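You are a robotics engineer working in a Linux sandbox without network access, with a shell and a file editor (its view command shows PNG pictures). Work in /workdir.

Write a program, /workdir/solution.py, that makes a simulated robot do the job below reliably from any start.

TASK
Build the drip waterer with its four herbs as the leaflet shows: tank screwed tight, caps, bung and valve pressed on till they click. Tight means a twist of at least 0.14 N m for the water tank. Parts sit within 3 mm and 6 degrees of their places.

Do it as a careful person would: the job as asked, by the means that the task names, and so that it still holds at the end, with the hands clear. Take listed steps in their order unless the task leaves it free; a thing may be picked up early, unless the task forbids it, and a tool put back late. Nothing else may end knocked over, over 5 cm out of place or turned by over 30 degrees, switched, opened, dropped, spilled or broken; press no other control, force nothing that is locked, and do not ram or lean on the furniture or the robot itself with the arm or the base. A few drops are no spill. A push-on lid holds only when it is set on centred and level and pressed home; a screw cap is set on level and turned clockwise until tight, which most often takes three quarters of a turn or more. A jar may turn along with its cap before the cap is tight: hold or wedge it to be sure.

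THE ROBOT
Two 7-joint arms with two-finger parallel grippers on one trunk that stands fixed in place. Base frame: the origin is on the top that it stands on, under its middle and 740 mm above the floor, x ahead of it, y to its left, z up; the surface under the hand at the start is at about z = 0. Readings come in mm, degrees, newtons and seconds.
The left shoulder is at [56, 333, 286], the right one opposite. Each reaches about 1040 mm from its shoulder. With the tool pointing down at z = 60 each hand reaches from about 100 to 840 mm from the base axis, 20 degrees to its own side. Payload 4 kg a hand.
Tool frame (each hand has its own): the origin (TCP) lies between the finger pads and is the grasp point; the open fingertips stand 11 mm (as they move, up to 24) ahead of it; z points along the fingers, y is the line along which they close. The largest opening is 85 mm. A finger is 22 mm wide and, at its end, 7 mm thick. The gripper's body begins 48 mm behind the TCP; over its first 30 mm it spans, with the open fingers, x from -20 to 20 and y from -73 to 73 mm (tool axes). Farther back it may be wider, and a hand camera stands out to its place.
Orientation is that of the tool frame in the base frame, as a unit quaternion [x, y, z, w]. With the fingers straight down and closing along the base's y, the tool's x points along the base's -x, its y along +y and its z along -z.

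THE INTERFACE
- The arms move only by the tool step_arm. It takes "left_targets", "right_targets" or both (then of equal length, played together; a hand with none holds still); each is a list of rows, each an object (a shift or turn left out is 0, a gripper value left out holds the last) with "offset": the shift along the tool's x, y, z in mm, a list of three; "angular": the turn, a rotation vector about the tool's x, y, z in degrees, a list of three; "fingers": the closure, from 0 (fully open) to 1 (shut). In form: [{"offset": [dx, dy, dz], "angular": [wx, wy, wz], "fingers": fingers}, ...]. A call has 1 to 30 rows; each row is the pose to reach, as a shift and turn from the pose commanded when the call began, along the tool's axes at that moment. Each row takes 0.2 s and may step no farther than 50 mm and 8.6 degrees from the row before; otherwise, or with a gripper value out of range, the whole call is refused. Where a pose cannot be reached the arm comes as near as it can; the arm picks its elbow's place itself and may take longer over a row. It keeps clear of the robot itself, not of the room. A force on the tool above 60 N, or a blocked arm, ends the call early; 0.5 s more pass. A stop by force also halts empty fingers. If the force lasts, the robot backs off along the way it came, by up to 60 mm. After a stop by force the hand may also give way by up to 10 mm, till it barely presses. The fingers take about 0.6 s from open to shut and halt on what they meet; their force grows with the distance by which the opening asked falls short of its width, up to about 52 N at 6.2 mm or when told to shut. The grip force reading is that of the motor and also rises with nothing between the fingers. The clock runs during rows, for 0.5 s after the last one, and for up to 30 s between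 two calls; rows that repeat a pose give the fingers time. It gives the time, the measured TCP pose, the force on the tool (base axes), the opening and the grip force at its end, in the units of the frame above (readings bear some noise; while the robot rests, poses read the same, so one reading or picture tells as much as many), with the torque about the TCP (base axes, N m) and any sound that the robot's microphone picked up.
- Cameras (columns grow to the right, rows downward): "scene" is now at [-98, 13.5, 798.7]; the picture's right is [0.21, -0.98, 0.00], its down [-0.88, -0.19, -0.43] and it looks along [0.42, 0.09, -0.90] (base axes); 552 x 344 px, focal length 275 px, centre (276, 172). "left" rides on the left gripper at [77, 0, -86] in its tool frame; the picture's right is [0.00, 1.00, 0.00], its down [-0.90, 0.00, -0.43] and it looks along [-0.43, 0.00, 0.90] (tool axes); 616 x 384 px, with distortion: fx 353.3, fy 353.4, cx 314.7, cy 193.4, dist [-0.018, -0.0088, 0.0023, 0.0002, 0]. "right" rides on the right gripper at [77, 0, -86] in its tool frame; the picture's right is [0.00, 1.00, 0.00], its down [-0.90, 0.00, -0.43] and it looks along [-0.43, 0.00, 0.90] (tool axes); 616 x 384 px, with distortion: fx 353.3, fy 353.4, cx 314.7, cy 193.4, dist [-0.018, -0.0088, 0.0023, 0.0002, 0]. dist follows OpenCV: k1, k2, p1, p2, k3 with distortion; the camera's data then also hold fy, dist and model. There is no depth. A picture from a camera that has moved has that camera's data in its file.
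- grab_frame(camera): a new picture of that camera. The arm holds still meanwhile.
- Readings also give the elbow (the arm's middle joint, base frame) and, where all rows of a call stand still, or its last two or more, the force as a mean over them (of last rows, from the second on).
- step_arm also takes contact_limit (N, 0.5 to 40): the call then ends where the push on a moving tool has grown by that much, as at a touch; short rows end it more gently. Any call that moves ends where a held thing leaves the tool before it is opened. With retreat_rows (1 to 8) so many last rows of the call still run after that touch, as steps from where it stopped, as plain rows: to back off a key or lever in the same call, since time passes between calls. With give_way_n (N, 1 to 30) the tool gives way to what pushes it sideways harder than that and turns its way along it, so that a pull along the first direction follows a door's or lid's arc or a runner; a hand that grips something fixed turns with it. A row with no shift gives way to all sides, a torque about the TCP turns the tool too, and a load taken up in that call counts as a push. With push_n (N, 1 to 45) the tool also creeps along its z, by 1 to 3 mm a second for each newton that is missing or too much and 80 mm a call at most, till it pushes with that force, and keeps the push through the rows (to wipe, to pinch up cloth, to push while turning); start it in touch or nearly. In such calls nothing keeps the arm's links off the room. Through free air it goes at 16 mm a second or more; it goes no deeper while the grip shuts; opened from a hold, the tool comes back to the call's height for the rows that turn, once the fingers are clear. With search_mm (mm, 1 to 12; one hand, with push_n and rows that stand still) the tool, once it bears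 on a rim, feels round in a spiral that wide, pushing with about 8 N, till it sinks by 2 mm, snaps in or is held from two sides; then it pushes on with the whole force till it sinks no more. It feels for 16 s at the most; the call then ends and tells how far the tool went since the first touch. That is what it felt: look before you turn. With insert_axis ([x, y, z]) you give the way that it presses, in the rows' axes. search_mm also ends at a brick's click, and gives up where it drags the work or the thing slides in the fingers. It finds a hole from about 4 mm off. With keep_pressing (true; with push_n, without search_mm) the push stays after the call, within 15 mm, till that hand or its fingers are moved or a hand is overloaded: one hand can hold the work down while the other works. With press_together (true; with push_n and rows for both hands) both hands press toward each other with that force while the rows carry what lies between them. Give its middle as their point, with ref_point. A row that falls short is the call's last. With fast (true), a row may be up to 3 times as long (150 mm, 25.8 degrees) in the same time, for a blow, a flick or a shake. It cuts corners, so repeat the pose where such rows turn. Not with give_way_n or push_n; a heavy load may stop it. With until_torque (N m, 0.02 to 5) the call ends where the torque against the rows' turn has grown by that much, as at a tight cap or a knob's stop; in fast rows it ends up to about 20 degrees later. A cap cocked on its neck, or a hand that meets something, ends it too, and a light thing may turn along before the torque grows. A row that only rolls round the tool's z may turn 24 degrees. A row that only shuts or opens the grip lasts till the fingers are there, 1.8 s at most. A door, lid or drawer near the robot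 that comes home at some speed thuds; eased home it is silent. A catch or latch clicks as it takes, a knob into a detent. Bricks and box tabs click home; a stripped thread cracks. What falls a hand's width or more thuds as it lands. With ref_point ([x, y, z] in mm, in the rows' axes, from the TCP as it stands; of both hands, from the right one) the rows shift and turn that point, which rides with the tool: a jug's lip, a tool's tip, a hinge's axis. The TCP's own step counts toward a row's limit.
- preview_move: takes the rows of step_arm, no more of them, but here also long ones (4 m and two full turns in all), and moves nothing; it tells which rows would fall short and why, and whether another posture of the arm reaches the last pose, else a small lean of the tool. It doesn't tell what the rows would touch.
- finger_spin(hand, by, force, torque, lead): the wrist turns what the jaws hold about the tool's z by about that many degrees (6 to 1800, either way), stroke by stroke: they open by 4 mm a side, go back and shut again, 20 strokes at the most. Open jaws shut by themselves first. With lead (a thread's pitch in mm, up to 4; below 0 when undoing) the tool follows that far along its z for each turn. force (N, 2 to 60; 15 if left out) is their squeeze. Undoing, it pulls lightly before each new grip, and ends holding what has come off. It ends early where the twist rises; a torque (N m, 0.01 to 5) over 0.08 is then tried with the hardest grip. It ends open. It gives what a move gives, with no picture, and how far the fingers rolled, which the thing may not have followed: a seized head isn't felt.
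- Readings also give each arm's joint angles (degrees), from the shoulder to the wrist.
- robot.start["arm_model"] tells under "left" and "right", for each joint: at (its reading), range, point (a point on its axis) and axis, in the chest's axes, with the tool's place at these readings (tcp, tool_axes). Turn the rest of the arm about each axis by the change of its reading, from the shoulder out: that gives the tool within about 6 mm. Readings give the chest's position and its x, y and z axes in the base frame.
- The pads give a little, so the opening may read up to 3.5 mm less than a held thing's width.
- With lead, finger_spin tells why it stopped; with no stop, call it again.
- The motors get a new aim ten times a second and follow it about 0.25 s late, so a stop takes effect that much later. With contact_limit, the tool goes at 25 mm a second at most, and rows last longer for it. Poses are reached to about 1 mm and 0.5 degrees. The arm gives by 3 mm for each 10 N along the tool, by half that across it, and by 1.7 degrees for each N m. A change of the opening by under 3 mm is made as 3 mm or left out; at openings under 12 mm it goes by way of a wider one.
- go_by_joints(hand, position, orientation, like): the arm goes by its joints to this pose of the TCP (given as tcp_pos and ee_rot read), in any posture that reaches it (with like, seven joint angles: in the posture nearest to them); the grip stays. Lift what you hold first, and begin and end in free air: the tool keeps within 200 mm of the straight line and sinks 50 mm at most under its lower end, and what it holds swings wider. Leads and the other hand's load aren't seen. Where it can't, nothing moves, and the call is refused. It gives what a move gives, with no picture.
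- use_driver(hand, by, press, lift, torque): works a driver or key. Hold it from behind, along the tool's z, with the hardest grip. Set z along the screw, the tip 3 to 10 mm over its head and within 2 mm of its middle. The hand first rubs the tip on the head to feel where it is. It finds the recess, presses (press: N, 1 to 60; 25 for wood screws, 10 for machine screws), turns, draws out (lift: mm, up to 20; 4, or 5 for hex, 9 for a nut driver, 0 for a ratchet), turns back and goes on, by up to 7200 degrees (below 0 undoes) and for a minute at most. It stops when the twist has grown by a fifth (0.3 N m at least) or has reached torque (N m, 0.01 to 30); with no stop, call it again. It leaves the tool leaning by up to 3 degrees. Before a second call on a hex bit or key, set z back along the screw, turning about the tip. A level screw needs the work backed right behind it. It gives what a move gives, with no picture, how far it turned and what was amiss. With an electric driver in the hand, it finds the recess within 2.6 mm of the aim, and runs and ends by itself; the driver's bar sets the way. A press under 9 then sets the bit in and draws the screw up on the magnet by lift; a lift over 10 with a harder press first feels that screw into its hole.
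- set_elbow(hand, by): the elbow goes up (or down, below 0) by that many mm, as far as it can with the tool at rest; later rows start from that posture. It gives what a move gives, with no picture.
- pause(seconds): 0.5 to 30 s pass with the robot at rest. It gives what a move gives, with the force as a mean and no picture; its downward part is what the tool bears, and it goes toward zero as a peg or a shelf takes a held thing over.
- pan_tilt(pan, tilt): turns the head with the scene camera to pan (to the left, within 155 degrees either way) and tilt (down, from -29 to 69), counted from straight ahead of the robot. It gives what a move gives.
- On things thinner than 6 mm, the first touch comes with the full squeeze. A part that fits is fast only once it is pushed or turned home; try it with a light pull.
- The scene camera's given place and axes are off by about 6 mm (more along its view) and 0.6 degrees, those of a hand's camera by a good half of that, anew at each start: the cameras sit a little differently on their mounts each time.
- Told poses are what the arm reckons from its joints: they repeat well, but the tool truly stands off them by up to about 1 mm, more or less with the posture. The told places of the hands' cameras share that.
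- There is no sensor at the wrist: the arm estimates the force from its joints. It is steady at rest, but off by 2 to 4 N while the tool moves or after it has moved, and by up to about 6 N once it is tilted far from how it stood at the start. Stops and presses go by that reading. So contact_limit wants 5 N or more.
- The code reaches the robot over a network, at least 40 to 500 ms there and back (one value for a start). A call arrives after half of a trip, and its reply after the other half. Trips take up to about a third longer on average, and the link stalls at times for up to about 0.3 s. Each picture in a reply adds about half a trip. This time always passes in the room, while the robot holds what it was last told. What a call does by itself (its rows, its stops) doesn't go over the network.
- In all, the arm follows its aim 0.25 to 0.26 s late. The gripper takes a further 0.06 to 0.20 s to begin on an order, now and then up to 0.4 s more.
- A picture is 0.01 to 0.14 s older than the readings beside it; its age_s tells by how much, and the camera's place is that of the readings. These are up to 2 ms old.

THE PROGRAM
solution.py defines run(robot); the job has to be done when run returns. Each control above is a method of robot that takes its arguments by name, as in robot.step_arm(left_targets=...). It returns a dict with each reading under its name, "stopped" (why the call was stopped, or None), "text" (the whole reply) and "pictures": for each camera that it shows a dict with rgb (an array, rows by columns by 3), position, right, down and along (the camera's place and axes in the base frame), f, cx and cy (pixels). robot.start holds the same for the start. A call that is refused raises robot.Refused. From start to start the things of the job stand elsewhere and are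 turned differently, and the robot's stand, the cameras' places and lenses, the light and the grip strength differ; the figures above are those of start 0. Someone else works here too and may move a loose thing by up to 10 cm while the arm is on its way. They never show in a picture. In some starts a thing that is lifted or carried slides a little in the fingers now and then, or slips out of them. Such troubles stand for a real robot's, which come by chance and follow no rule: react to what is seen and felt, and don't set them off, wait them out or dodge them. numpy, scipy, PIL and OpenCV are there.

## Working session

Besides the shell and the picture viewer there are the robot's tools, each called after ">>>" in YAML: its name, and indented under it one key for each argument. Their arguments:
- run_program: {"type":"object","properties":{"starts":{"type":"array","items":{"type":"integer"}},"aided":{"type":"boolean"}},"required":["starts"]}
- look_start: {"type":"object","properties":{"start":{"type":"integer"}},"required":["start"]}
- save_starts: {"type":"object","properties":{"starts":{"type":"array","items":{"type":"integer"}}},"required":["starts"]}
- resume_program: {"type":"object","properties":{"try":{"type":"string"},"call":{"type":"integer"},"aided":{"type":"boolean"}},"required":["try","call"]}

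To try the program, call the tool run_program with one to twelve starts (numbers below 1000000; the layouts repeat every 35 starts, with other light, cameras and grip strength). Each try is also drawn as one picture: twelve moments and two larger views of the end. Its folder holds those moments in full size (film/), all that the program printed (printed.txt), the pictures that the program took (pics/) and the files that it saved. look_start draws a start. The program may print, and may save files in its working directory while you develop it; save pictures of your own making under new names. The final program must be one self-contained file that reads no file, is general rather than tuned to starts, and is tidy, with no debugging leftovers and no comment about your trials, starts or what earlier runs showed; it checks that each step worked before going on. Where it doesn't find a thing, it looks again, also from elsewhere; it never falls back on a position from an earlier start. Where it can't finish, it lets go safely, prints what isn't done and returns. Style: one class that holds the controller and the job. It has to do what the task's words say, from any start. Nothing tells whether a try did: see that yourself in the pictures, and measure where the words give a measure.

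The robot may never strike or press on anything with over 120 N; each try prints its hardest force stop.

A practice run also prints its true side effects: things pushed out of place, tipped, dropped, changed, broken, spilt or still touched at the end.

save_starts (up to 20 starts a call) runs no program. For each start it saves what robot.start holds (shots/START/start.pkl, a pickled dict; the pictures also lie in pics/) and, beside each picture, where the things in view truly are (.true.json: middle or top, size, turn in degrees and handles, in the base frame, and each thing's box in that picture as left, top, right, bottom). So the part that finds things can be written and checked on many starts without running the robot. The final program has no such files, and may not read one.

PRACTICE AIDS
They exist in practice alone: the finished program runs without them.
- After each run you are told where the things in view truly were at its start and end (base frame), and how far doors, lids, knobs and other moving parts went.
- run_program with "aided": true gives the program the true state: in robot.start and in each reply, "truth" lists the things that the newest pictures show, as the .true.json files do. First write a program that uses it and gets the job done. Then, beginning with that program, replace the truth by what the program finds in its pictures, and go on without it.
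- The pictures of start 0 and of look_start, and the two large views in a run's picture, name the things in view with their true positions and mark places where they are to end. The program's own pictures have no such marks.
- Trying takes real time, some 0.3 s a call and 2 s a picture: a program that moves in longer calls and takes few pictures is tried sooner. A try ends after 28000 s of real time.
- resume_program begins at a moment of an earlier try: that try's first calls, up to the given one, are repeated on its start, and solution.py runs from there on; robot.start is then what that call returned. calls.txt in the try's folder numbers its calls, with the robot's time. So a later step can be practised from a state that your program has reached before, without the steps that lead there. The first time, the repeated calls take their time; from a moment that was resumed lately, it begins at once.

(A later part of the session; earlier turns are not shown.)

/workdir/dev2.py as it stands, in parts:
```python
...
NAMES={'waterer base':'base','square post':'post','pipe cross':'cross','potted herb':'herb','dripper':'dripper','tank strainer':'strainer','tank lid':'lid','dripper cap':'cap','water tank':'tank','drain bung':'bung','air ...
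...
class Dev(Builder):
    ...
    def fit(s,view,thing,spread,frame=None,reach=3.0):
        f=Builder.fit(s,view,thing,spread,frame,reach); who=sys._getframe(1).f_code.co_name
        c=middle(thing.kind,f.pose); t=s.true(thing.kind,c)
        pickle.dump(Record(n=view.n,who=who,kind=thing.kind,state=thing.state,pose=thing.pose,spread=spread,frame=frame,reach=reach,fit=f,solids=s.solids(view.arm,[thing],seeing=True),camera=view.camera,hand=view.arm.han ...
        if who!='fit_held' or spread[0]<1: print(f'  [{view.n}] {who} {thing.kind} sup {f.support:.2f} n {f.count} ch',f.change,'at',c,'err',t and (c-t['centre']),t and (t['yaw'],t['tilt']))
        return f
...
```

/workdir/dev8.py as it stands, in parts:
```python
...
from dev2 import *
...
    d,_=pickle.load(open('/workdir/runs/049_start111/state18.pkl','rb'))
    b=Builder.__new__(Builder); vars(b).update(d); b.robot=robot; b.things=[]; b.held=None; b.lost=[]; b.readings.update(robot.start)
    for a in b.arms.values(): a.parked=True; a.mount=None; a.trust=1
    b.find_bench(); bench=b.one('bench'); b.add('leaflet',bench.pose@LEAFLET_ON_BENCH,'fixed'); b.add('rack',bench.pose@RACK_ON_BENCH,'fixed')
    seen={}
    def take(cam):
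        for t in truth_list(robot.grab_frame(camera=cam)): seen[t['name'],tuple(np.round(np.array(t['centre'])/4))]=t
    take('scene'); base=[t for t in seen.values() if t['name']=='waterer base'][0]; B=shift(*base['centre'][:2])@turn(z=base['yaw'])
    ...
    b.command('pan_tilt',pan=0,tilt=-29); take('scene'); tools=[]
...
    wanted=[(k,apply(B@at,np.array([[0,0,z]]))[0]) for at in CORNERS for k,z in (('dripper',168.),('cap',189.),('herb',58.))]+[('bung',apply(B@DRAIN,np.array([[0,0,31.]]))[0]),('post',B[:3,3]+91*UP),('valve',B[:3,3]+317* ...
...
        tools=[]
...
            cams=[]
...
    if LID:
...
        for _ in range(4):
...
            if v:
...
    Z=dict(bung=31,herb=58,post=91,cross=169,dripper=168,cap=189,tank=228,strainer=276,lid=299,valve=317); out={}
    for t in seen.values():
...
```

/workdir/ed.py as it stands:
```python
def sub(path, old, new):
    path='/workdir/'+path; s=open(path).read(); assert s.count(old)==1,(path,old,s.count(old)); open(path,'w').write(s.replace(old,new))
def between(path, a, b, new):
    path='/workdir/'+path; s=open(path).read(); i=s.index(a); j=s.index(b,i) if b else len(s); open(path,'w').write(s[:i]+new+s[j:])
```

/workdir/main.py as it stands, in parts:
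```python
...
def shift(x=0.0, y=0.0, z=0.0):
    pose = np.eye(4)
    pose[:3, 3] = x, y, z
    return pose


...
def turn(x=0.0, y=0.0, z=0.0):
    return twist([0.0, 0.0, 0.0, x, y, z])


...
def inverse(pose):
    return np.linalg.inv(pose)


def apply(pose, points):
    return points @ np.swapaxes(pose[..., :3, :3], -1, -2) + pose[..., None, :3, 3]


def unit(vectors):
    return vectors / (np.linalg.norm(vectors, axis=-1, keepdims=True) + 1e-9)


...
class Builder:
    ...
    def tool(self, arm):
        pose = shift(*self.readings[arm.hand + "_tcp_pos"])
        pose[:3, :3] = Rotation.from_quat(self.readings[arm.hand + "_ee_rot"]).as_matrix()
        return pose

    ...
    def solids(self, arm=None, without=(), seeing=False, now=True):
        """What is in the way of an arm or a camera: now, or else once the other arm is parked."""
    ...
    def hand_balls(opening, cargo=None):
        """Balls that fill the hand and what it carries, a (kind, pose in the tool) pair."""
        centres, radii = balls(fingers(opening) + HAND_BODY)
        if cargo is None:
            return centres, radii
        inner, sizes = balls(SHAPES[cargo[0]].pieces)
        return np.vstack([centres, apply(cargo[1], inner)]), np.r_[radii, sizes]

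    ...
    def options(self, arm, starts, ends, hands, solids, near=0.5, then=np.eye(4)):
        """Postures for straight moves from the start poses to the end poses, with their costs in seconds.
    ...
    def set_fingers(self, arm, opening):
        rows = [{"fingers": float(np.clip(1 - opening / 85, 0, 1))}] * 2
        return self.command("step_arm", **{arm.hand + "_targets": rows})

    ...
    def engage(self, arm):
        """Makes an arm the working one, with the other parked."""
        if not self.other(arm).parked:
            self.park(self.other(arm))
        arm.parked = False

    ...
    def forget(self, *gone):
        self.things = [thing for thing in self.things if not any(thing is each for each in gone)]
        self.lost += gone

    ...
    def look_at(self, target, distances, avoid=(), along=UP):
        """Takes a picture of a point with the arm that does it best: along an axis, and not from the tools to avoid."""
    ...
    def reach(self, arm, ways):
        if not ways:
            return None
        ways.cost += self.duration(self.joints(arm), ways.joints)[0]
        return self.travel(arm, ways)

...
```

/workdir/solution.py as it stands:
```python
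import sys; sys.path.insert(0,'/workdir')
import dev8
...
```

View /workdir/tmp/a.png

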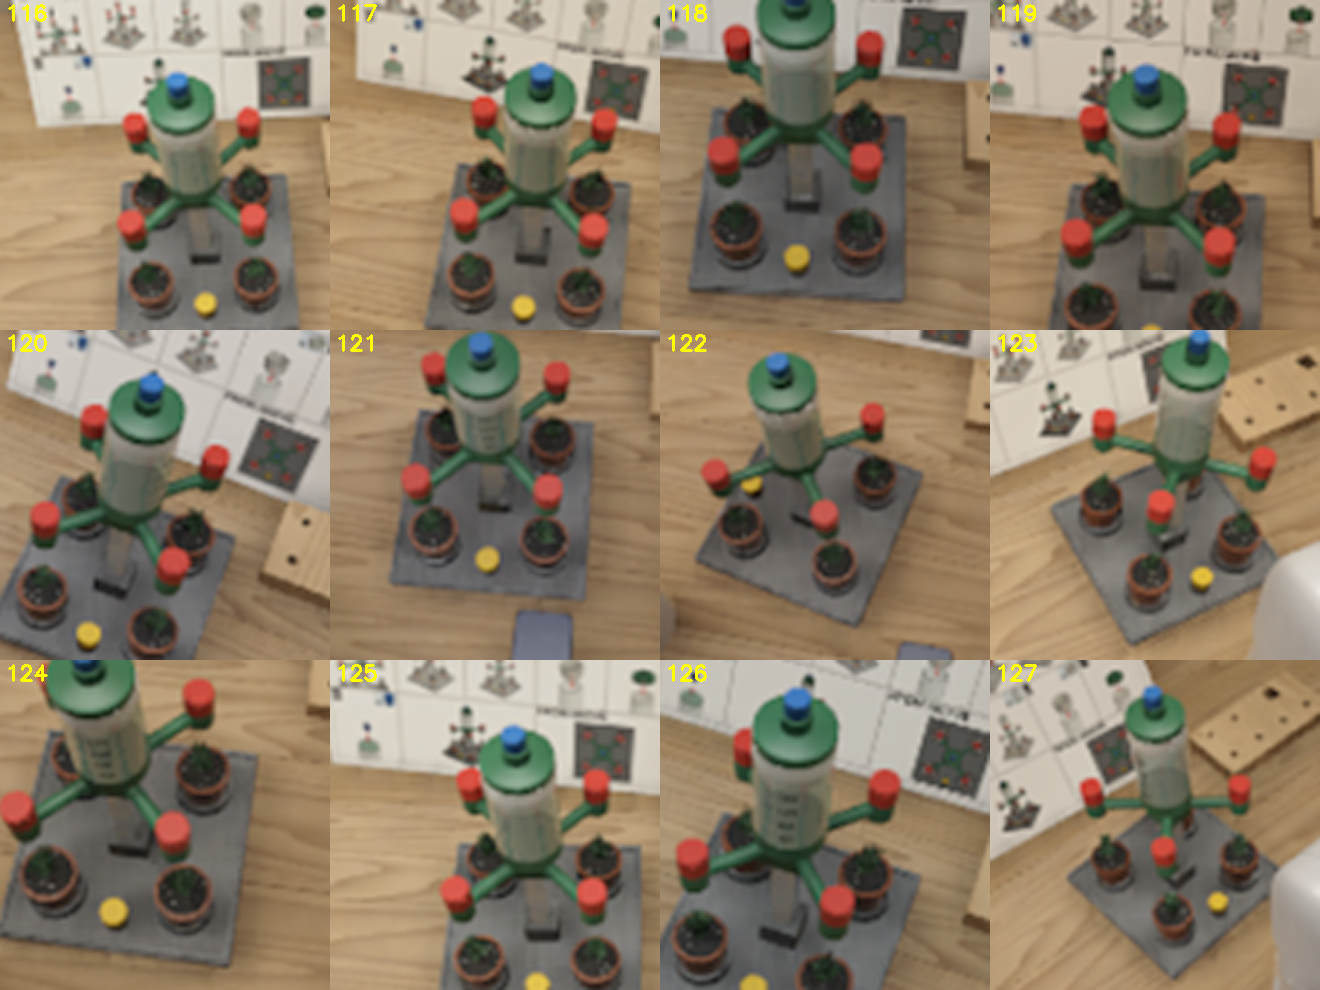

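>>> run_program:
  starts: [128,129,130,131,132,133,134,135,136,137,138,139]

```text
start 128: the program ran to its end; ended at 1309 s after 556 calls; force stops 0; side effects: none; picture: runs/061_start128/film.png
truly, at the start (base frame, mm): waterer base middle [323.0, 59.0, 22.0], turned -93.0 degrees; square post middle [462.0, -255.0, 79.0], turned -90.0 degrees; pipe cross middle [251.0, 383.0, 21.0], turned -139.0 degrees; potted herb middle [111.0, -87.0, 42.0], turned -15.0 degrees; dripper middle [261.0, -243.0, 6.0], turned -142.0 degrees; potted herb middle [318.0, -149.0, 42.0], turned -124.0 degrees; dripper middle [508.0, -195.0, 6.0], turned 62.0 degrees; potted herb middle [200.0, -152.0, 42.0], turned -134.0 degrees; dripper middle [342.0, -258.0, 6.0], turned -21.0 degrees; potted herb middle [60.0, -177.0, 42.0], turned -90.0 degrees; dripper middle [612.0, -203.0, 6.0], turned 31.0 degrees; tank strainer middle [301.0, 228.0, 16.0], turned -18.0 degrees; tank lid middle [445.0, 304.0, 15.0], turned -64.0 degrees; dripper cap middle [151.0, -383.0, 10.0], turned 77.0 degrees; dripper cap middle [385.0, -376.0, 10.0], turned 88.0 degrees; dripper cap middle [557.0, -288.0, 10.0], turned 154.0 degrees
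truly, at the end (base frame, mm): waterer base middle [323.0, 59.0, 22.0], turned -93.0 degrees; square post middle [323.0, 59.0, 91.0], turned -3.0 degrees; pipe cross middle [323.0, 59.0, 169.0], turned -92.0 degrees; potted herb middle [263.0, 4.0, 58.0], turned -49.0 degrees; potted herb middle [384.0, 115.0, 58.0], turned -157.0 degrees; potted herb middle [380.0, -2.0, 58.0], turned 179.0 degrees; potted herb middle [268.0, 120.0, 58.0], turned -167.0 degrees; tank strainer middle [323.0, 58.0, 276.0], turned 25.0 degrees; tank lid middle [324.0, 58.0, 299.0], turned -82.0 degrees; dripper cap middle [384.0, 114.0, 189.0], turned -46.0 degrees; dripper cap middle [379.0, -2.0, 189.0], turned 116.0 degrees; dripper cap middle [263.0, 3.0, 189.0], turned 169.0 degrees; dripper cap middle [268.0, 119.0, 189.0], turned 28.0 degrees; water tank middle [323.0, 59.0, 228.0], turned -2.0 degrees; air valve middle [324.0, 58.0, 317.0], turned 73.0 degrees; drain bung middle [246.0, 62.0, 31.0], turned 56.0 degrees
Trying again, as the post slipped out of the fingers.

start 129: the program ran to its end; ended at 1127 s after 568 calls; force stops 0; side effects: none; picture: runs/061_start129/film.png
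truly, at the start (base frame, mm): waterer base middle [238.0, 188.0, 22.0], turned 175.0 degrees; square post middle [462.0, -155.0, 79.0], turned -90.0 degrees; pipe cross middle [253.0, 457.0, 21.0], turned -68.0 degrees; potted herb middle [253.0, 28.0, 42.0], turned -2.0 degrees; dripper middle [392.0, -317.0, 6.0], turned 111.0 degrees; potted herb middle [282.0, -67.0, 42.0], turned 86.0 degrees; dripper middle [579.0, -144.0, 6.0], turned -147.0 degrees; potted herb middle [239.0, -291.0, 42.0], turned -177.0 degrees; dripper middle [263.0, -188.0, 6.0], turned 105.0 degrees; potted herb middle [23.0, -140.0, 42.0], turned -119.0 degrees; dripper middle [415.0, 43.0, 6.0], turned -125.0 degrees; tank strainer middle [397.0, 376.0, 16.0], turned 180.0 degrees; tank lid middle [540.0, 462.0, 15.0], turned -150.0 degrees; dripper cap middle [155.0, -172.0, 10.0], turned 101.0 degrees; dripper cap middle [349.0, -172.0, 10.0], turned 1.0 degrees; dripper cap middle [498.0, -258.0, 10.0], turned -118.0 degrees
truly, at the end (base frame, mm): waterer base middle [238.0, 189.0, 22.0], turned 173.0 degrees; square post middle [238.0, 188.0, 91.0], turned 172.0 degrees; pipe cross middle [238.0, 188.0, 169.0], turned -97.0 degrees; potted herb middle [175.0, 137.0, 58.0], turned -10.0 degrees; potted herb middle [290.0, 124.0, 58.0], turned 79.0 degrees; potted herb middle [188.0, 253.0, 58.0], turned -155.0 degrees; tank strainer middle [239.0, 188.0, 276.0], turned -172.0 degrees; tank lid middle [239.0, 188.0, 299.0], turned 158.0 degrees; dripper cap middle [188.0, 253.0, 189.0], turned -10.0 degrees; dripper cap middle [289.0, 124.0, 189.0], turned 130.0 degrees; dripper cap middle [174.0, 138.0, 189.0], turned -38.0 degrees; water tank middle [238.0, 188.0, 228.0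], turned -38.0 degrees; air valve middle [239.0, 188.0, 317.0], turned 8.0 degrees; drain bung middle [248.0, 266.0, 31.0], turned -168.0 degrees
Trying again, as the dripper slipped out of the fingers.

start 130: the program ran to its end; ended at 1517 s after 648 calls; force stops 0; side effects: none; picture: runs/061_start130/film.png
truly, at the start (base frame, mm): waterer base middle [307.0, -436.0, 22.0], turned -89.0 degrees; square post middle [462.0, -755.0, 79.0], turned -90.0 degrees; pipe cross middle [215.0, -183.0, 21.0], turned -39.0 degrees; potted herb middle [113.0, -457.0, 42.0], turned 75.0 degrees; dripper middle [311.0, -617.0, 6.0], turned -44.0 degrees; potted herb middle [71.0, -639.0, 42.0], turned 7.0 degrees; dripper middle [544.0, -676.0, 7.0], turned 176.0 degrees; potted herb middle [335.0, -763.0, 42.0], turned 111.0 degrees; dripper middle [135.0, -781.0, 6.0], turned 83.0 degrees; potted herb middle [277.0, -897.0, 42.0], turned -55.0 degrees; dripper middle [449.0, -547.0, 6.0], turned 36.0 degrees; tank strainer middle [374.0, -243.0, 16.0], turned -78.0 degrees; tank lid middle [490.0, -141.0, 15.0], turned -30.0 degrees; dripper cap middle [245.0, -753.0, 10.0], turned -89.0 degrees; dripper cap middle [61.0, -544.0, 10.0], turned -176.0 degrees; dripper cap middle [249.0, -606.0, 10.0], turned 20.0 degrees
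truly, at the end (base frame, mm): waterer base middle [306.0, -435.0, 22.0], turned -92.0 degrees; square post middle [306.0, -435.0, 91.0], turned -93.0 degrees; pipe cross middle [306.0, -435.0, 169.0], turned -92.0 degrees; potted herb middle [246.0, -491.0, 58.0], turned 89.0 degrees; potted herb middle [248.0, -375.0, 58.0], turned 10.0 degrees; potted herb middle [365.0, -378.0, 58.0], turned 140.0 degrees; tank strainer middle [306.0, -435.0, 276.0], turned -109.0 degrees; tank lid middle [307.0, -435.0, 299.0], turned -76.0 degrees; dripper cap middle [249.0, -375.0, 189.0], turned -14.0 degrees; dripper cap middle [365.0, -378.0, 189.0], turned -71.0 degrees; dripper cap middle [246.0, -491.0, 189.0], turned 17.0 degrees; water tank middle [306.0, -435.0, 228.0], turned 24.0 degrees; air valve middle [307.0, -435.0, 317.0], turned -125.0 degrees; drain bung middle [228.0, -432.0, 31.0], turned 161.0 degrees
Trying again, as the cap slipped out of the fingers.
Trying again, as the cap doesn't go in.

start 131: the program ran to its end; ended at 972 s after 483 calls; force stops 0; side effects: none; picture: runs/061_start131/film.png
truly, at the start (base frame, mm): waterer base middle [263.0, -414.0, 22.0], turned -89.0 degrees; square post middle [462.0, -755.0, 79.0], turned -90.0 degrees; pipe cross middle [175.0, -185.0, 21.0], turned -76.0 degrees; potted herb middle [112.0, -786.0, 42.0], turned -42.0 degrees; dripper middle [92.0, -705.0, 6.0], turned -134.0 degrees; potted herb middle [276.0, -833.0, 42.0], turned 3.0 degrees; potted herb middle [583.0, -772.0, 42.0], turned 14.0 degrees; dripper middle [383.0, -891.0, 6.0], turned -167.0 degrees; potted herb middle [66.0, -597.0, 42.0], turned -12.0 degrees; dripper middle [293.0, -754.0, 6.0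], turned 5.0 degrees; tank strainer middle [430.0, -146.0, 16.0], turned 153.0 degrees; tank lid middle [426.0, -245.0, 15.0], turned -94.0 degrees; dripper cap middle [246.0, -694.0, 10.0], turned -83.0 degrees; dripper cap middle [200.0, -644.0, 10.0], turned 54.0 degrees; dripper cap middle [257.0, -577.0, 10.0], turned 162.0 degrees; water tank middle [339.0, -94.0, 30.0], turned 87.0 degrees
truly, at the end (base frame, mm): waterer base middle [263.0, -414.0, 22.0], turned -89.0 degrees; pipe cross middle [263.0, -414.0, 169.0], turned -89.0 degrees; potted herb middle [320.0, -354.0, 58.0], turned 64.0 degrees; potted herb middle [206.0, -473.0, 58.0], turned 106.0 degrees; potted herb middle [205.0, -356.0, 58.0], turned 64.0 degrees; tank strainer middle [263.0, -413.0, 276.0], turned 154.0 degrees; tank lid middle [263.0, -413.0, 299.0], turned -108.0 degrees; dripper cap middle [204.0, -356.0, 189.0], turned -6.0 degrees; dripper cap middle [320.0, -355.0, 189.0], turned -57.0 degrees; dripper cap middle [205.0, -472.0, 189.0], turned 175.0 degrees; water tank middle [263.0, -414.0, 228.0], turned 164.0 degrees; air valve middle [263.0, -413.0, 317.0], turned -120.0 degrees

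start 132: the program ran to its end; ended at 1168 s after 609 calls; force stops 0; side effects: none; picture: runs/061_start132/film.png
truly, at the start (base frame, mm): waterer base middle [349.0, -254.0, 22.0], turned 8.0 degrees; square post middle [462.0, -555.0, 79.0], turned -90.0 degrees; pipe cross middle [175.0, 26.0, 21.0], turned 46.0 degrees; potted herb middle [231.0, -679.0, 42.0], turned -139.0 degrees; dripper middle [187.0, -224.0, 6.0], turned -26.0 degrees; potted herb middle [225.0, -497.0, 42.0], turned -88.0 degrees; dripper middle [63.0, -485.0, 6.0], turned 24.0 degrees; potted herb middle [330.0, -424.0, 42.0], turned -77.0 degrees; dripper middle [150.0, -577.0, 6.0], turned 123.0 degrees; potted herb middle [323.0, -510.0, 42.0], turned 5.0 degrees; dripper middle [427.0, -694.0, 6.0], turned -40.0 degrees; tank strainer middle [323.0, 72.0, 16.0], turned -1.0 degrees; tank lid middle [359.0, -83.0, 15.0], turned -80.0 degrees; dripper cap middle [537.0, -594.0, 10.0], turned -116.0 degrees; dripper cap middle [161.0, -517.0, 10.0], turned 49.0 degrees; dripper cap middle [169.0, -424.0, 10.0], turned 150.0 degrees
truly, at the end (base frame, mm): waterer base middle [349.0, -254.0, 22.0], turned 8.0 degrees; square post middle [349.0, -254.0, 91.0], turned 7.0 degrees; pipe cross middle [349.0, -254.0, 169.0], turned 8.0 degrees; potted herb middle [398.0, -188.0, 58.0], turned -82.0 degrees; dripper middle [415.0, -303.0, 168.0], turned 119.0 degrees; potted herb middle [283.0, -205.0, 58.0], turned 142.0 degrees; dripper middle [300.0, -319.0, 168.0], turned -78.0 degrees; potted herb middle [299.0, -318.0, 58.0], turned 27.0 degrees; tank strainer middle [350.0, -254.0, 276.0], turned -82.0 degrees; tank lid middle [350.0, -253.0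, 299.0], turned -176.0 degrees; dripper cap middle [300.0, -319.0, 189.0], turned -21.0 degrees; dripper cap middle [399.0, -188.0, 189.0], turned 177.0 degrees; dripper cap middle [284.0, -205.0, 189.0], turned 84.0 degrees; water tank middle [349.0, -254.0, 228.0], turned 143.0 degrees; air valve middle [350.0, -253.0, 317.0], turned -67.0 degrees; drain bung middle [360.0, -331.0, 31.0], turned -8.0 degrees

start 133: the program ran to its end; ended at 1017 s after 513 calls; force stops 0; side effects: none; picture: runs/061_start133/film.png
truly, at the start (base frame, mm): waterer base middle [302.0, -436.0, 22.0], turned -91.0 degrees; square post middle [462.0, -755.0, 79.0], turned -90.0 degrees; pipe cross middle [201.0, -182.0, 21.0], turned 125.0 degrees; potted herb middle [304.0, -774.0, 42.0], turned 90.0 degrees; dripper middle [567.0, -682.0, 6.0], turned -7.0 degrees; potted herb middle [223.0, -632.0, 42.0], turned 36.0 degrees; potted herb middle [336.0, -617.0, 42.0], turned -118.0 degrees; dripper middle [27.0, -685.0, 6.0], turned -10.0 degrees; potted herb middle [333.0, -851.0, 42.0], turned 102.0 degrees; dripper middle [312.0, -690.0, 6.0], turned 35.0 degrees; tank strainer middle [415.0, -213.0, 16.0], turned -164.0 degrees; tank lid middle [571.0, -142.0, 15.0], turned 73.0 degrees; dripper cap middle [129.0, -762.0, 10.0], turned 120.0 degrees; dripper cap middle [213.0, -723.0, 10.0], turned -70.0 degrees; dripper cap middle [561.0, -821.0, 10.0], turned 141.0 degrees; water tank middle [408.0, -75.0, 30.0], turned 84.0 degrees
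truly, at the end (base frame, mm): waterer base middle [302.0, -436.0, 22.0], turned -91.0 degrees; square post middle [302.0, -436.0, 91.0], turned -3.0 degrees; pipe cross middle [303.0, -436.0, 169.0], turned 89.0 degrees; potted herb middle [243.0, -493.0, 58.0], turned 118.0 degrees; potted herb middle [247.0, -377.0, 58.0], turned 36.0 degrees; potted herb middle [361.0, -380.0, 58.0], turned -104.0 degrees; tank strainer middle [303.0, -436.0, 276.0], turned 90.0 degrees; tank lid middle [303.0, -436.0, 299.0], turned 57.0 degrees; dripper cap middle [243.0, -493.0, 189.0], turned -48.0 degrees; dripper cap middle [362.0, -379.0, 189.0], turned 7.0 degrees; dripper cap middle [246.0, -377.0, 189.0], turned 23.0 degrees; water tank middle [303.0, -436.0, 228.0], turned -92.0 degrees; air valve middle [303.0, -436.0, 317.0], turned 43.0 degrees

start 134: the program ran to its end; ended at 1354 s after 655 calls; force stops 0; side effects: none; picture: runs/061_start134/film.png
truly, at the start (base frame, mm): waterer base middle [258.0, -189.0, 22.0], turned 1.0 degrees; square post middle [412.0, -505.0, 79.0], turned -90.0 degrees; pipe cross middle [168.0, 94.0, 21.0], turned -96.0 degrees; potted herb middle [177.0, -406.0, 42.0], turned 175.0 degrees; dripper middle [52.0, -193.0, 6.0], turned -7.0 degrees; potted herb middle [297.0, -379.0, 42.0], turned -173.0 degrees; dripper middle [236.0, -336.0, 6.0], turned -3.0 degrees; potted herb middle [476.0, -617.0, 42.0], turned -141.0 degrees; dripper middle [524.0, -506.0, 6.0], turned 157.0 degrees; potted herb middle [164.0, -662.0, 42.0], turned 132.0 degrees; tank strainer middle [399.0, 82.0, 16.0], turned -121.0 degrees; tank lid middle [356.0, -17.0, 15.0], turned -86.0 degrees; dripper cap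 middle [-43.0, -263.0, 10.0], turned 61.0 degrees; dripper cap middle [29.0, -486.0, 10.0], turned 167.0 degrees; dripper cap middle [-4.0, -374.0, 10.0], turned 97.0 degrees; dripper cap middle [94.0, -572.0, 10.0], turned 107.0 degrees
truly, at the end (base frame, mm): waterer base middle [258.0, -189.0, 22.0], turned 1.0 degrees; square post middle [258.0, -189.0, 91.0], turned 0.0 degrees; pipe cross middle [258.0, -189.0, 169.0], turned -89.0 degrees; potted herb middle [202.0, -248.0, 58.0], turned -170.0 degrees; potted herb middle [317.0, -246.0, 58.0], turned -173.0 degrees; potted herb middle [200.0, -131.0, 58.0], turned 71.0 degrees; dripper middle [200.0, -131.0, 168.0], turned -17.0 degrees; potted herb middle [317.0, -130.0, 58.0], turned -91.0 degrees; tank strainer middle [258.0, -189.0, 276.0], turned -74.0 degrees; tank lid middle [258.0, -189.0, 299.0], turned -100.0 degrees; dripper cap middle [200.0, -131.0, 189.0], turned 168.0 degrees; dripper cap middle [201.0, -247.0, 189.0], turned -67.0 degrees; dripper cap middle [316.0, -130.0, 189.0], turned -69.0 degrees; water tank middle [258.0, -189.0, 228.0], turned -90.0 degrees; air valve middle [258.0, -189.0, 317.0], turned -164.0 degrees; drain bung middle [259.0, -267.0, 31.0], turned -100.0 degrees
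Trying again, as the dripper is out of reach.
Trying again, as the dripper is out of reach.

start 135: the program ran to its end; ended at 1079 s after 536 calls; force stops 0; side effects: none; picture: runs/061_start135/film.png
truly, at the start (base frame, mm): waterer base middle [264.0, -441.0, 22.0], turned -83.0 degrees; square post middle [462.0, -755.0, 79.0], turned -90.0 degrees; pipe cross middle [196.0, -218.0, 21.0], turned -78.0 degrees; potted herb middle [560.0, -771.0, 42.0], turned -171.0 degrees; dripper middle [333.0, -789.0, 6.0], turned 156.0 degrees; potted herb middle [127.0, -711.0, 42.0], turned 19.0 degrees; dripper middle [332.0, -852.0, 6.0], turned -31.0 degrees; potted herb middle [222.0, -635.0, 42.0], turned -163.0 degrees; dripper middle [83.0, -622.0, 6.0], turned 27.0 degrees; potted herb middle [326.0, -699.0, 42.0], turned 54.0 degrees; dripper middle [461.0, -536.0, 6.0], turned 24.0 degrees; tank strainer middle [526.0, -61.0, 16.0], turned 103.0 degrees; tank lid middle [330.0, -237.0, 15.0], turned -172.0 degrees; dripper cap middle [152.0, -884.0, 10.0], turned 103.0 degrees; dripper cap middle [279.0, -855.0, 10.0], turned 175.0 degrees; dripper cap middle [385.0, -881.0, 10.0], turned 155.0 degrees
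truly, at the end (base frame, mm): waterer base middle [264.0, -441.0, 22.0], turned -83.0 degrees; square post middle [264.0, -441.0, 91.0], turned 6.0 degrees; pipe cross middle [264.0, -441.0, 169.0], turned -83.0 degrees; potted herb middle [213.0, -506.0, 58.0], turned 101.0 degrees; potted herb middle [200.0, -390.0, 58.0], turned -126.0 degrees; potted herb middle [315.0, -377.0, 58.0], turned 119.0 degrees; tank strainer middle [264.0, -441.0, 276.0], turned 66.0 degrees; tank lid middle [265.0, -442.0, 299.0], turned 150.0 degrees; dripper cap middle [314.0, -376.0, 189.0], turned -87.0 degrees; dripper cap middle [213.0, -506.0, 189.0], turned -170.0 degrees; dripper cap middle [199.0, -391.0, 189.0], turned -18.0 degrees; water tank middle [264.0, -441.0, 228.0], turned 128.0 degrees; air valve middle [265.0, -442.0, 317.0], turned -98.0 degrees

start 136: the program ran to its end; ended at 1193 s after 615 calls; force stops 0; side effects: none; picture: runs/061_start136/film.png
truly, at the start (base frame, mm): waterer base middle [309.0, -350.0, 22.0], turned -90.0 degrees; square post middle [462.0, -655.0, 79.0], turned -90.0 degrees; pipe cross middle [162.0, -119.0, 21.0], turned 32.0 degrees; potted herb middle [152.0, -346.0, 42.0], turned -114.0 degrees; dripper middle [360.0, -686.0, 6.0], turned -114.0 degrees; potted herb middle [88.0, -677.0, 42.0], turned 128.0 degrees; potted herb middle [357.0, -776.0, 42.0], turned -73.0 degrees; dripper middle [505.0, -697.0, 6.0], turned -10.0 degrees; potted herb middle [308.0, -590.0, 42.0], turned -145.0 degrees; dripper middle [32.0, -526.0, 6.0], turned 73.0 degrees; tank strainer middle [409.0, -80.0, 16.0], turned -139.0 degrees; tank lid middle [496.0, 34.0, 15.0], turned 94.0 degrees; dripper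 cap middle [186.0, -557.0, 10.0], turned 112.0 degrees; dripper cap middle [263.0, -505.0, 10.0], turned 66.0 degrees; dripper cap middle [281.0, -663.0, 10.0], turned -77.0 degrees; dripper cap middle [430.0, -769.0, 10.0], turned 167.0 degrees
truly, at the end (base frame, mm): waterer base middle [309.0, -350.0, 22.0], turned -90.0 degrees; square post middle [309.0, -350.0, 91.0], turned -1.0 degrees; pipe cross middle [309.0, -350.0, 169.0], turned 0.0 degrees; potted herb middle [252.0, -292.0, 58.0], turned -84.0 degrees; potted herb middle [251.0, -408.0, 58.0], turned 172.0 degrees; potted herb middle [367.0, -292.0, 58.0], turned 58.0 degrees; tank strainer middle [310.0, -349.0, 276.0], turned -162.0 degrees; tank lid middle [310.0, -349.0, 299.0], turned 34.0 degrees; dripper cap middle [251.0, -292.0, 189.0], turned -177.0 degrees; dripper cap middle [367.0, -292.0, 189.0], turned 144.0 degrees; dripper cap middle [251.0, -408.0, 189.0], turned -18.0 degrees; water tank middle [309.0, -350.0, 228.0], turned -80.0 degrees; air valve middle [310.0, -349.0, 317.0], turned -92.0 degrees; drain bung middle [231.0, -350.0, 31.0], turned 141.0 degrees
Trying again, as the strainer slipped out of the fingers.

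start 137: the program ran to its end; ended at 1051 s after 521 calls; force stops 0; side effects: none; picture: runs/061_start137/film.png
truly, at the start (base frame, mm): waterer base middle [203.0, 76.0, 22.0], turned 85.0 degrees; square post middle [462.0, -205.0, 79.0], turned -90.0 degrees; pipe cross middle [319.0, 277.0, 21.0], turned 2.0 degrees; potted herb middle [382.0, 76.0, 42.0], turned -27.0 degrees; dripper middle [345.0, -338.0, 6.0], turned -137.0 degrees; potted herb middle [45.0, -177.0, 42.0], turned -97.0 degrees; dripper middle [219.0, -99.0, 6.0], turned -94.0 degrees; potted herb middle [295.0, -102.0, 42.0], turned 5.0 degrees; dripper middle [460.0, 27.0, 6.0], turned -142.0 degrees; potted herb middle [250.0, -227.0, 42.0], turned 91.0 degrees; dripper middle [463.0, -36.0, 6.0], turned 90.0 degrees; tank strainer middle [453.0, 262.0, 16.0], turned -78.0 degrees; tank lid middle [388.0, 456.0, 15.0], turned -37.0 degrees; dripper cap middle [126.0, -255.0, 10.0], turned 62.0 degrees; dripper cap middle [305.0, -242.0, 10.0], turned -91.0 degrees; dripper cap middle [367.0, -241.0, 10.0], turned -88.0 degrees
truly, at the end (base frame, mm): waterer base middle [203.0, 76.0, 22.0], turned 85.0 degrees; square post middle [203.0, 76.0, 91.0], turned 174.0 degrees; pipe cross middle [203.0, 76.0, 169.0], turned -5.0 degrees; potted herb middle [150.0, 139.0, 58.0], turned -93.0 degrees; potted herb middle [255.0, 13.0, 58.0], turned -103.0 degrees; potted herb middle [140.0, 22.0, 58.0], turned 0.0 degrees; potted herb middle [265.0, 128.0, 58.0], turned 131.0 degrees; tank strainer middle [202.0, 75.0, 276.0], turned -83.0 degrees; tank lid middle [201.0, 74.0, 299.0], turned -118.0 degrees; dripper cap middle [255.0, 13.0, 189.0],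 turned -33.0 degrees; dripper cap middle [150.0, 138.0, 189.0], turned 172.0 degrees; dripper cap middle [265.0, 128.0, 189.0], turned -34.0 degrees; dripper cap middle [140.0, 23.0, 189.0], turned -15.0 degrees; water tank middle [203.0, 76.0, 228.0], turned -82.0 degrees; air valve middle [201.0, 74.0, 317.0], turned -35.0 degrees

start 138: the program ran to its end; ended at 1257 s after 563 calls; force stops 0; side effects: none; picture: runs/061_start138/film.png
truly, at the start (base frame, mm): waterer base middle [309.0, -179.0, 22.0], turned -90.0 degrees; square post middle [462.0, -455.0, 79.0], turned -90.0 degrees; pipe cross middle [180.0, 180.0, 21.0], turned 97.0 degrees; potted herb middle [36.0, -445.0, 42.0], turned -98.0 degrees; dripper middle [263.0, -352.0, 6.0], turned -164.0 degrees; potted herb middle [147.0, -260.0, 42.0], turned 34.0 degrees; potted herb middle [438.0, -582.0, 42.0], turned -139.0 degrees; dripper middle [336.0, -393.0, 6.0], turned -83.0 degrees; tank strainer middle [433.0, 10.0, 16.0], turned -177.0 degrees; tank lid middle [368.0, 236.0, 15.0], turned 116.0 degrees; dripper cap middle [340.0, -457.0, 10.0], turned -166.0 degrees; dripper cap middle [283.0, -566.0, 10.0], turned -40.0 degrees; dripper cap middle [456.0, -228.0, 10.0], turned -44.0 degrees; dripper cap middle [141.0, -327.0, 10.0], turned 105.0 degrees; water tank middle [217.0, -1.0, 30.0], turned -29.0 degrees; air valve middle [448.0, -105.0, 9.0], turned -8.0 degrees
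truly, at the end (base frame, mm): waterer base middle [309.0, -179.0, 22.0], turned -90.0 degrees; square post middle [309.0, -179.0, 91.0], turned -1.0 degrees; pipe cross middle [309.0, -179.0, 169.0], turned 89.0 degrees; potted herb middle [250.0, -120.0, 58.0], turned 21.0 degrees; potted herb middle [367.0, -238.0, 58.0], turned -40.0 degrees; potted herb middle [368.0, -122.0, 58.0], turned -80.0 degrees; potted herb middle [250.0, -236.0, 58.0], turned 93.0 degrees; tank strainer middle [308.0, -179.0, 276.0], turned 167.0 degrees; tank lid middle [308.0, -179.0, 299.0], turned 131.0 degrees; dripper cap middle [366.0, -237.0, 189.0], turned -106.0 degrees; dripper cap middle [367.0, -121.0, 189.0], turned 93.0 degrees; dripper cap middle [250.0, -236.0, 189.0], turned -44.0 degrees; dripper cap middle [251.0, -120.0, 189.0], turned 74.0 degrees; water tank middle [309.0, -179.0, 228.0], turned -62.0 degrees; air valve middle [308.0, -179.0, 317.0], turned -91.0 degrees; drain bung middle [231.0, -178.0, 31.0], turned -140.0 degrees

start 139: the program ran to its end; ended at 1108 s after 546 calls; force stops 0; side effects: none; picture: runs/061_start139/film.png
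truly, at the start (base frame, mm): waterer base middle [331.0, -420.0, 22.0], turned -86.0 degrees; square post middle [462.0, -755.0, 79.0], turned -90.0 degrees; pipe cross middle [284.0, -215.0, 21.0], turned -90.0 degrees; potted herb middle [143.0, -511.0, 42.0], turned -2.0 degrees; dripper middle [105.0, -736.0, 6.0], turned -19.0 degrees; potted herb middle [240.0, -616.0, 42.0], turned 88.0 degrees; potted herb middle [283.0, -859.0, 42.0], turned -42.0 degrees; dripper middle [79.0, -856.0, 6.0], turned -47.0 degrees; potted herb middle [330.0, -716.0, 42.0], turned 20.0 degrees; dripper middle [214.0, -852.0, 6.0], turned -22.0 degrees; tank strainer middle [412.0, -195.0, 16.0], turned -98.0 degrees; tank lid middle [144.0, -115.0, 15.0], turned 175.0 degrees; dripper cap middle [220.0, -686.0, 10.0], turned -40.0 degrees; dripper cap middle [105.0, -570.0, 10.0], turned 166.0 degrees; dripper cap middle [156.0, -617.0, 10.0], turned -72.0 degrees; dripper cap middle [157.0, -568.0, 10.0], turned -169.0 degrees
truly, at the end (base frame, mm): waterer base middle [331.0, -420.0, 22.0], turned -86.0 degrees; pipe cross middle [331.0, -420.0, 169.0], turned -177.0 degrees; potted herb middle [269.0, -366.0, 58.0], turned 32.0 degrees; potted herb middle [385.0, -359.0, 58.0], turned -8.0 degrees; potted herb middle [276.0, -482.0, 58.0], turned 40.0 degrees; tank strainer middle [331.0, -421.0, 276.0], turned -65.0 degrees; tank lid middle [331.0, -420.0, 299.0], turned -152.0 degrees; dripper cap middle [276.0, -482.0, 189.0], turned -7.0 degrees; dripper cap middle [269.0, -366.0, 189.0], turned -4.0 degrees; dripper cap middle [385.0, -359.0, 189.0], turned 103.0 degrees; water tank middle [331.0, -420.0, 228.0], turned -116.0 degrees; air valve middle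 [331.0, -420.0, 317.0], turned 63.0 degrees; drain bung middle [253.0, -425.0, 31.0], turned -87.0 degrees
Trying again, as the dripper slipped out of the fingers.
```

```bash
cd /workdir && python3 - <<'E'
from ed import *
between('dev8.py',"    for at in CORNERS+[DRAIN]:","    Z=dict(",'''    def listed(kind,p): return any(NAMES.get(t['name'])==kind and np.linalg.norm(np.array(t['centre'])-p)<12 for t in seen.values())
    wanted=[(k,apply(B@at,np.array([[0,0,z]]))[0]) for at in CORNERS for k,z in (('dripper',168.),('cap',189.),('herb',58.))]+[('bung',apply(B@DRAIN,np.array([[0,0,31.]]))[0]),('post',B[:3,3]+91*UP),('valve',B[:3,3]+317*UP)]
    for k,p in wanted:
        tools=[]
        for by in (0,50,-50,100,-100):
            if listed(k,p): break
            out=turn(z=by)[:3,:3]@unit((p-B[:3,3])*[1,1,0]+[1e-3,0,0]); aim=p-18*UP*(k=='dripper')
            cams=[]
            for dist in (140,190,260):
                for up in (0.15,0.4,0.7):
                    z=-unit(out+up*UP); x=unit(np.cross(z,UP)); R=np.eye(4); R[:3,:3]=np.c_[x,np.cross(z,x),z]; R[:3,3]=aim-dist*z
                    cams+=[R@turn(z=r)@inverse(CAMERA) for r in (0,90,180,270)]
            cams=np.array(cams); hand=b.hand_balls(85)
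            for arm in sorted(b.arms.values(),key=b.handover):
                if b.options(arm,cams,cams,(hand,hand),b.solids(arm,now=False),near=15):
                    b.engage(arm); b.set_fingers(arm,85)
                    if b.reach(arm,b.options(arm,cams,cams,(hand,hand),b.solids(arm),near=15)) is not None: take(arm.hand); break
    if LID:
        tools=[]; b.forget(b.one('tower')); parts={k:b.add(k,B@shift(z=z),'seated') for k,z in dict(base=0,cross=148,tank=178,strainer=260.5,lid=284.5,valve=305).items()}; b.add('tower',B,'unseen')
        for a in b.arms.values(): a.mount=None; a.trust=0
        for _ in range(4):
            v=b.look_at(B[:3,3]+300*UP,(200,240),avoid=tools)
            if v:
                tools.append(b.tool(v.arm)); r={k:b.fit(v,parts[k],[3,3,0,0,0,1.*SHAPES[k].square],reach=4) for k in ('base','cross','lid','valve')}
                print({k:(f.change[:2].round(1).tolist(),round(float(f.support),2)) for k,f in r.items()})
''')
sub('dev8.py','def run(robot):','def run(robot,LID=False):')
E
printf "import sys; sys.path.insert(0,'/workdir')\nimport dev8\ndef run(robot): dev8.run(robot,True)\n" > solution.py
```

```text
(no output)
```

>>> resume_program:
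  try: "061_start137"
  call: 521
  aided: true

```text
start 137: the program ran to its end; ended at 1137 s after 57 calls; force stops 0; side effects: none; picture: runs/062_start137/film.png
truly, at the start (base frame, mm): waterer base middle [203.0, 76.0, 22.0], turned 85.0 degrees; square post middle [462.0, -205.0, 79.0], turned -90.0 degrees; pipe cross middle [319.0, 277.0, 21.0], turned 2.0 degrees; potted herb middle [382.0, 76.0, 42.0], turned -27.0 degrees; dripper middle [345.0, -338.0, 6.0], turned -137.0 degrees; potted herb middle [45.0, -177.0, 42.0], turned -97.0 degrees; dripper middle [219.0, -99.0, 6.0], turned -94.0 degrees; potted herb middle [295.0, -102.0, 42.0], turned 5.0 degrees; dripper middle [460.0, 27.0, 6.0], turned -142.0 degrees; potted herb middle [250.0, -227.0, 42.0], turned 91.0 degrees; dripper middle [463.0, -36.0, 6.0], turned 90.0 degrees; tank strainer middle [453.0, 262.0, 16.0], turned -78.0 degrees; tank lid middle [388.0, 456.0, 15.0], turned -37.0 degrees; dripper cap middle [126.0, -255.0, 10.0], turned 62.0 degrees; dripper cap middle [305.0, -242.0, 10.0], turned -91.0 degrees; dripper cap middle [367.0, -241.0, 10.0], turned -88.0 degrees
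truly, at the end (base frame, mm): waterer base middle [203.0, 76.0, 22.0], turned 85.0 degrees; square post middle [203.0, 76.0, 91.0], turned 174.0 degrees; pipe cross middle [203.0, 76.0, 169.0], turned -5.0 degrees; potted herb middle [150.0, 139.0, 58.0], turned -93.0 degrees; potted herb middle [255.0, 13.0, 58.0], turned -103.0 degrees; potted herb middle [140.0, 22.0, 58.0], turned 0.0 degrees; dripper middle [139.0, 23.0, 168.0], turned 116.0 degrees; potted herb middle [265.0, 128.0, 58.0], turned 131.0 degrees; dripper middle [256.0, 13.0, 168.0], turned -173.0 degrees; tank strainer middle [202.0, 75.0, 276.0], turned -83.0 degrees; tank lid middle [201.0, 74.0, 299.0], turned -118.0 degrees; dripper cap middle [255.0, 13.0, 189.0], turned -33.0 degrees; dripper cap middle [150.0, 138.0, 189.0], turned 172.0 degrees; dripper cap middle [140.0, 23.0, 189.0], turned -15.0 degrees; water tank middle [203.0, 76.0, 228.0], turned -82.0 degrees; air valve middle [201.0, 74.0, 317.0], turned -35.0 degrees
{'base': ([0.4, -0.8], 0.68), 'cross': ([0.0, -0.5], 0.54), 'lid': ([-1.5, -1.7], 0.94), 'valve': ([-1.7, -1.6], 0.92)}
{'base': ([-0.8, -1.8], 0.63), 'cross': ([-0.9, -1.3], 0.69), 'lid': ([-2.0, -2.1], 1.0), 'valve': ([-0.9, -1.9], 0.93)}
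{'base': ([-0.3, 0.8], 0.63), 'cross': ([-0.5, 0.7], 0.83), 'lid': ([-1.9, -1.1], 0.98), 'valve': ([-1.5, -2.1], 1.0)}
{'base': ([-0.1, -1.4], 0.56), 'cross': ([-0.2, -1.0], 0.7), 'lid': ([-1.7, -2.0], 1.0), 'valve': ([-2.4, -3.0], 0.92)}
{'post': [(0.0, 0)], 'cross': [(0.0, 0)], 'herb': [(0.3, 0), (0.7, 0), (1.3, 0), (1.1, 0)], 'dripper': [(0.9, 0), (1.2, 0), (0.3, 0), (1.1, 0)], 'strainer': [(1.4, 0)], 'lid': [(2.8, 0)], 'cap': [(0.7, 0), (0.9, 0), (1.1, 0), (0.3, 0)], 'valve': [(2.8, 0)], 'bung': [(0.7, 0)], 'tank': [(0.0, 0)]}
```

```bash
cd /workdir && printf "import sys; sys.path.insert(0,'/workdir')\nfrom dev8 import run\n" > solution.py
```

```text
(no output)
```

>>> resume_program:
  try: "061_start130"
  call: 648
  aided: true

```text
start 130: the program ran to its end; ended at 1587 s after 43 calls; force stops 0; side effects: none; picture: runs/063_start130/film.png
truly, at the start (base frame, mm): waterer base middle [307.0, -436.0, 22.0], turned -89.0 degrees; square post middle [462.0, -755.0, 79.0], turned -90.0 degrees; pipe cross middle [215.0, -183.0, 21.0], turned -39.0 degrees; potted herb middle [113.0, -457.0, 42.0], turned 75.0 degrees; dripper middle [311.0, -617.0, 6.0], turned -44.0 degrees; potted herb middle [71.0, -639.0, 42.0], turned 7.0 degrees; dripper middle [544.0, -676.0, 7.0], turned 176.0 degrees; potted herb middle [335.0, -763.0, 42.0], turned 111.0 degrees; dripper middle [135.0, -781.0, 6.0], turned 83.0 degrees; potted herb middle [277.0, -897.0, 42.0], turned -55.0 degrees; dripper middle [449.0, -547.0, 6.0], turned 36.0 degrees; tank strainer middle [374.0, -243.0, 16.0], turned -78.0 degrees; tank lid middle [490.0, -141.0, 15.0], turned -30.0 degrees; dripper cap middle [245.0, -753.0, 10.0], turned -89.0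 degrees; dripper cap middle [61.0, -544.0, 10.0], turned -176.0 degrees; dripper cap middle [249.0, -606.0, 10.0], turned 20.0 degrees
truly, at the end (base frame, mm): waterer base middle [306.0, -435.0, 22.0], turned -92.0 degrees; pipe cross middle [306.0, -435.0, 169.0], turned -92.0 degrees; potted herb middle [246.0, -491.0, 58.0], turned 89.0 degrees; potted herb middle [248.0, -375.0, 58.0], turned 10.0 degrees; tank strainer middle [306.0, -435.0, 276.0], turned -109.0 degrees; tank lid middle [307.0, -435.0, 299.0], turned -76.0 degrees; dripper cap middle [249.0, -375.0, 189.0], turned -14.0 degrees; dripper cap middle [246.0, -491.0, 189.0], turned 17.0 degrees; water tank middle [306.0, -435.0, 228.0], turned 24.0 degrees; air valve middle [307.0, -435.0, 317.0], turned -125.0 degrees; waterer leaflet middle [592.0, -442.0, 133.0], turned -91.0 degrees
{'post': [(0.0, 0)], 'cross': [(0.0, 0)], 'herb': [(0.1, 0), (2.1, 0), (1.4, 0), (1.4, 0)], 'dripper': [(1.1, 0), (1.0, 0), (0.1, 0), (1.4, 0)], 'strainer': [(0.0, 0)], 'lid': [(1.0, 0)], 'cap': [(1.1, 0), (1.4, 0), (1.0, 0), (0.1, 0)], 'tank': [(0.0, 0)], 'bung': [(0.1, 0)], 'valve': [(1.0, 1)]}
```

>>> resume_program:
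  try: "061_start131"
  call: 483
  aided: true

```text
start 131: the program ran to its end; ended at 1000 s after 24 calls; force stops 0; side effects: none; picture: runs/064_start131/film.png
truly, at the start (base frame, mm): waterer base middle [263.0, -414.0, 22.0], turned -89.0 degrees; square post middle [462.0, -755.0, 79.0], turned -90.0 degrees; pipe cross middle [175.0, -185.0, 21.0], turned -76.0 degrees; potted herb middle [112.0, -786.0, 42.0], turned -42.0 degrees; dripper middle [92.0, -705.0, 6.0], turned -134.0 degrees; potted herb middle [276.0, -833.0, 42.0], turned 3.0 degrees; potted herb middle [583.0, -772.0, 42.0], turned 14.0 degrees; dripper middle [383.0, -891.0, 6.0], turned -167.0 degrees; potted herb middle [66.0, -597.0, 42.0], turned -12.0 degrees; dripper middle [293.0, -754.0, 6.0], turned 5.0 degrees; tank strainer middle [430.0, -146.0, 16.0], turned 153.0 degrees; tank lid middle [426.0, -245.0, 15.0], turned -94.0 degrees; dripper cap middle [246.0, -694.0, 10.0], turned -83.0 degrees; dripper cap middle [200.0, -644.0, 10.0], turned 54.0 degrees; dripper cap middle [257.0, -577.0, 10.0], turned 162.0 degrees; water tank middle [339.0, -94.0, 30.0], turned 87.0 degrees
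truly, at the end (base frame, mm): waterer base middle [263.0, -414.0, 22.0], turned -89.0 degrees; square post middle [263.0, -414.0, 91.0], turned -1.0 degrees; pipe cross middle [263.0, -414.0, 169.0], turned -89.0 degrees; potted herb middle [320.0, -354.0, 58.0], turned 64.0 degrees; dripper middle [204.0, -356.0, 168.0], turned -23.0 degrees; potted herb middle [322.0, -471.0, 58.0], turned 20.0 degrees; potted herb middle [206.0, -473.0, 58.0], turned 106.0 degrees; potted herb middle [205.0, -356.0, 58.0], turned 64.0 degrees; dripper middle [320.0, -355.0, 168.0], turned -49.0 degrees; tank strainer middle [263.0, -413.0, 276.0], turned 154.0 degrees; tank lid middle [263.0, -413.0, 299.0], turned -108.0 degrees; dripper cap middle [204.0, -356.0, 189.0], turned -6.0 degrees; dripper cap middle [321.0, -471.0, 189.0], turned 120.0 degrees; water tank middle [263.0, -414.0, 228.0], turned 164.0 degrees; drain bung middle [185.0, -414.0, 31.0], turned 46.0 degrees; waterer leaflet middle [608.0, -434.0, 133.0], turned -91.0 degrees
{'post': [(0.0, 0)], 'cross': [(0.0, 0)], 'herb': [(1.0, 0), (0.0, 0), (0.0, 0), (1.4, 0)], 'dripper': [(1.0, 0), (1.4, 0), (0.0, 0), (1.0, 0)], 'strainer': [(1.0, 0)], 'lid': [(1.0, 0)], 'cap': [(1.0, 0), (0.0, 0), (1.4, 0), (1.0, 0)], 'valve': [(1.0, 0)], 'bung': [(0.0, 0)], 'tank': [(0.0, 0)]}
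```

>>> resume_program:
  try: "061_start132"
  call: 609
  aided: true

```text
start 132: the program ran to its end; ended at 1196 s after 22 calls; force stops 0; side effects: none; picture: runs/065_start132/film.png
truly, at the start (base frame, mm): waterer base middle [349.0, -254.0, 22.0], turned 8.0 degrees; square post middle [462.0, -555.0, 79.0], turned -90.0 degrees; pipe cross middle [175.0, 26.0, 21.0], turned 46.0 degrees; potted herb middle [231.0, -679.0, 42.0], turned -139.0 degrees; dripper middle [187.0, -224.0, 6.0], turned -26.0 degrees; potted herb middle [225.0, -497.0, 42.0], turned -88.0 degrees; dripper middle [63.0, -485.0, 6.0], turned 24.0 degrees; potted herb middle [330.0, -424.0, 42.0], turned -77.0 degrees; dripper middle [150.0, -577.0, 6.0], turned 123.0 degrees; potted herb middle [323.0, -510.0, 42.0], turned 5.0 degrees; dripper middle [427.0, -694.0, 6.0], turned -40.0 degrees; tank strainer middle [323.0, 72.0, 16.0], turned -1.0 degrees; tank lid middle [359.0, -83.0, 15.0], turned -80.0 degrees; dripper cap middle [537.0, -594.0, 10.0], turned -116.0 degrees; dripper cap middle [161.0, -517.0, 10.0], turned 49.0 degrees; dripper cap middle [169.0, -424.0, 10.0], turned 150.0 degrees
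truly, at the end (base frame, mm): waterer base middle [349.0, -254.0, 22.0], turned 8.0 degrees; square post middle [349.0, -254.0, 91.0], turned 7.0 degrees; pipe cross middle [349.0, -254.0, 169.0], turned 8.0 degrees; potted herb middle [398.0, -188.0, 58.0], turned -82.0 degrees; potted herb middle [415.0, -303.0, 58.0], turned -79.0 degrees; dripper middle [284.0, -205.0, 168.0], turned 172.0 degrees; potted herb middle [283.0, -205.0, 58.0], turned 142.0 degrees; dripper middle [300.0, -319.0, 168.0], turned -78.0 degrees; potted herb middle [299.0, -318.0, 58.0], turned 27.0 degrees; dripper cap middle [415.0, -303.0, 189.0], turned 113.0 degrees; dripper cap middle [284.0, -205.0, 189.0], turned 84.0 degrees; water tank middle [349.0, -254.0, 228.0], turned 143.0 degrees; drain bung middle [360.0, -331.0, 31.0], turned -8.0 degrees; waterer leaflet middle [596.0, -209.0, 133.0], turned -93.0 degrees
{'post': [(0.0, 0)], 'cross': [(0.0, 0)], 'herb': [(0.6, 0), (0.6, 0), (0.6, 0), (1.6, 0)], 'dripper': [(0.6, 0), (0.6, 0), (0.8, 0), (0.6, 0)], 'strainer': [(1.0, 0)], 'lid': [(1.4, 0)], 'cap': [(0.6, 0), (0.8, 0), (0.6, 0), (0.6, 0)], 'tank': [(0.0, 0)], 'valve': [(1.4, 0)], 'bung': [(0.2, 0)]}
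```

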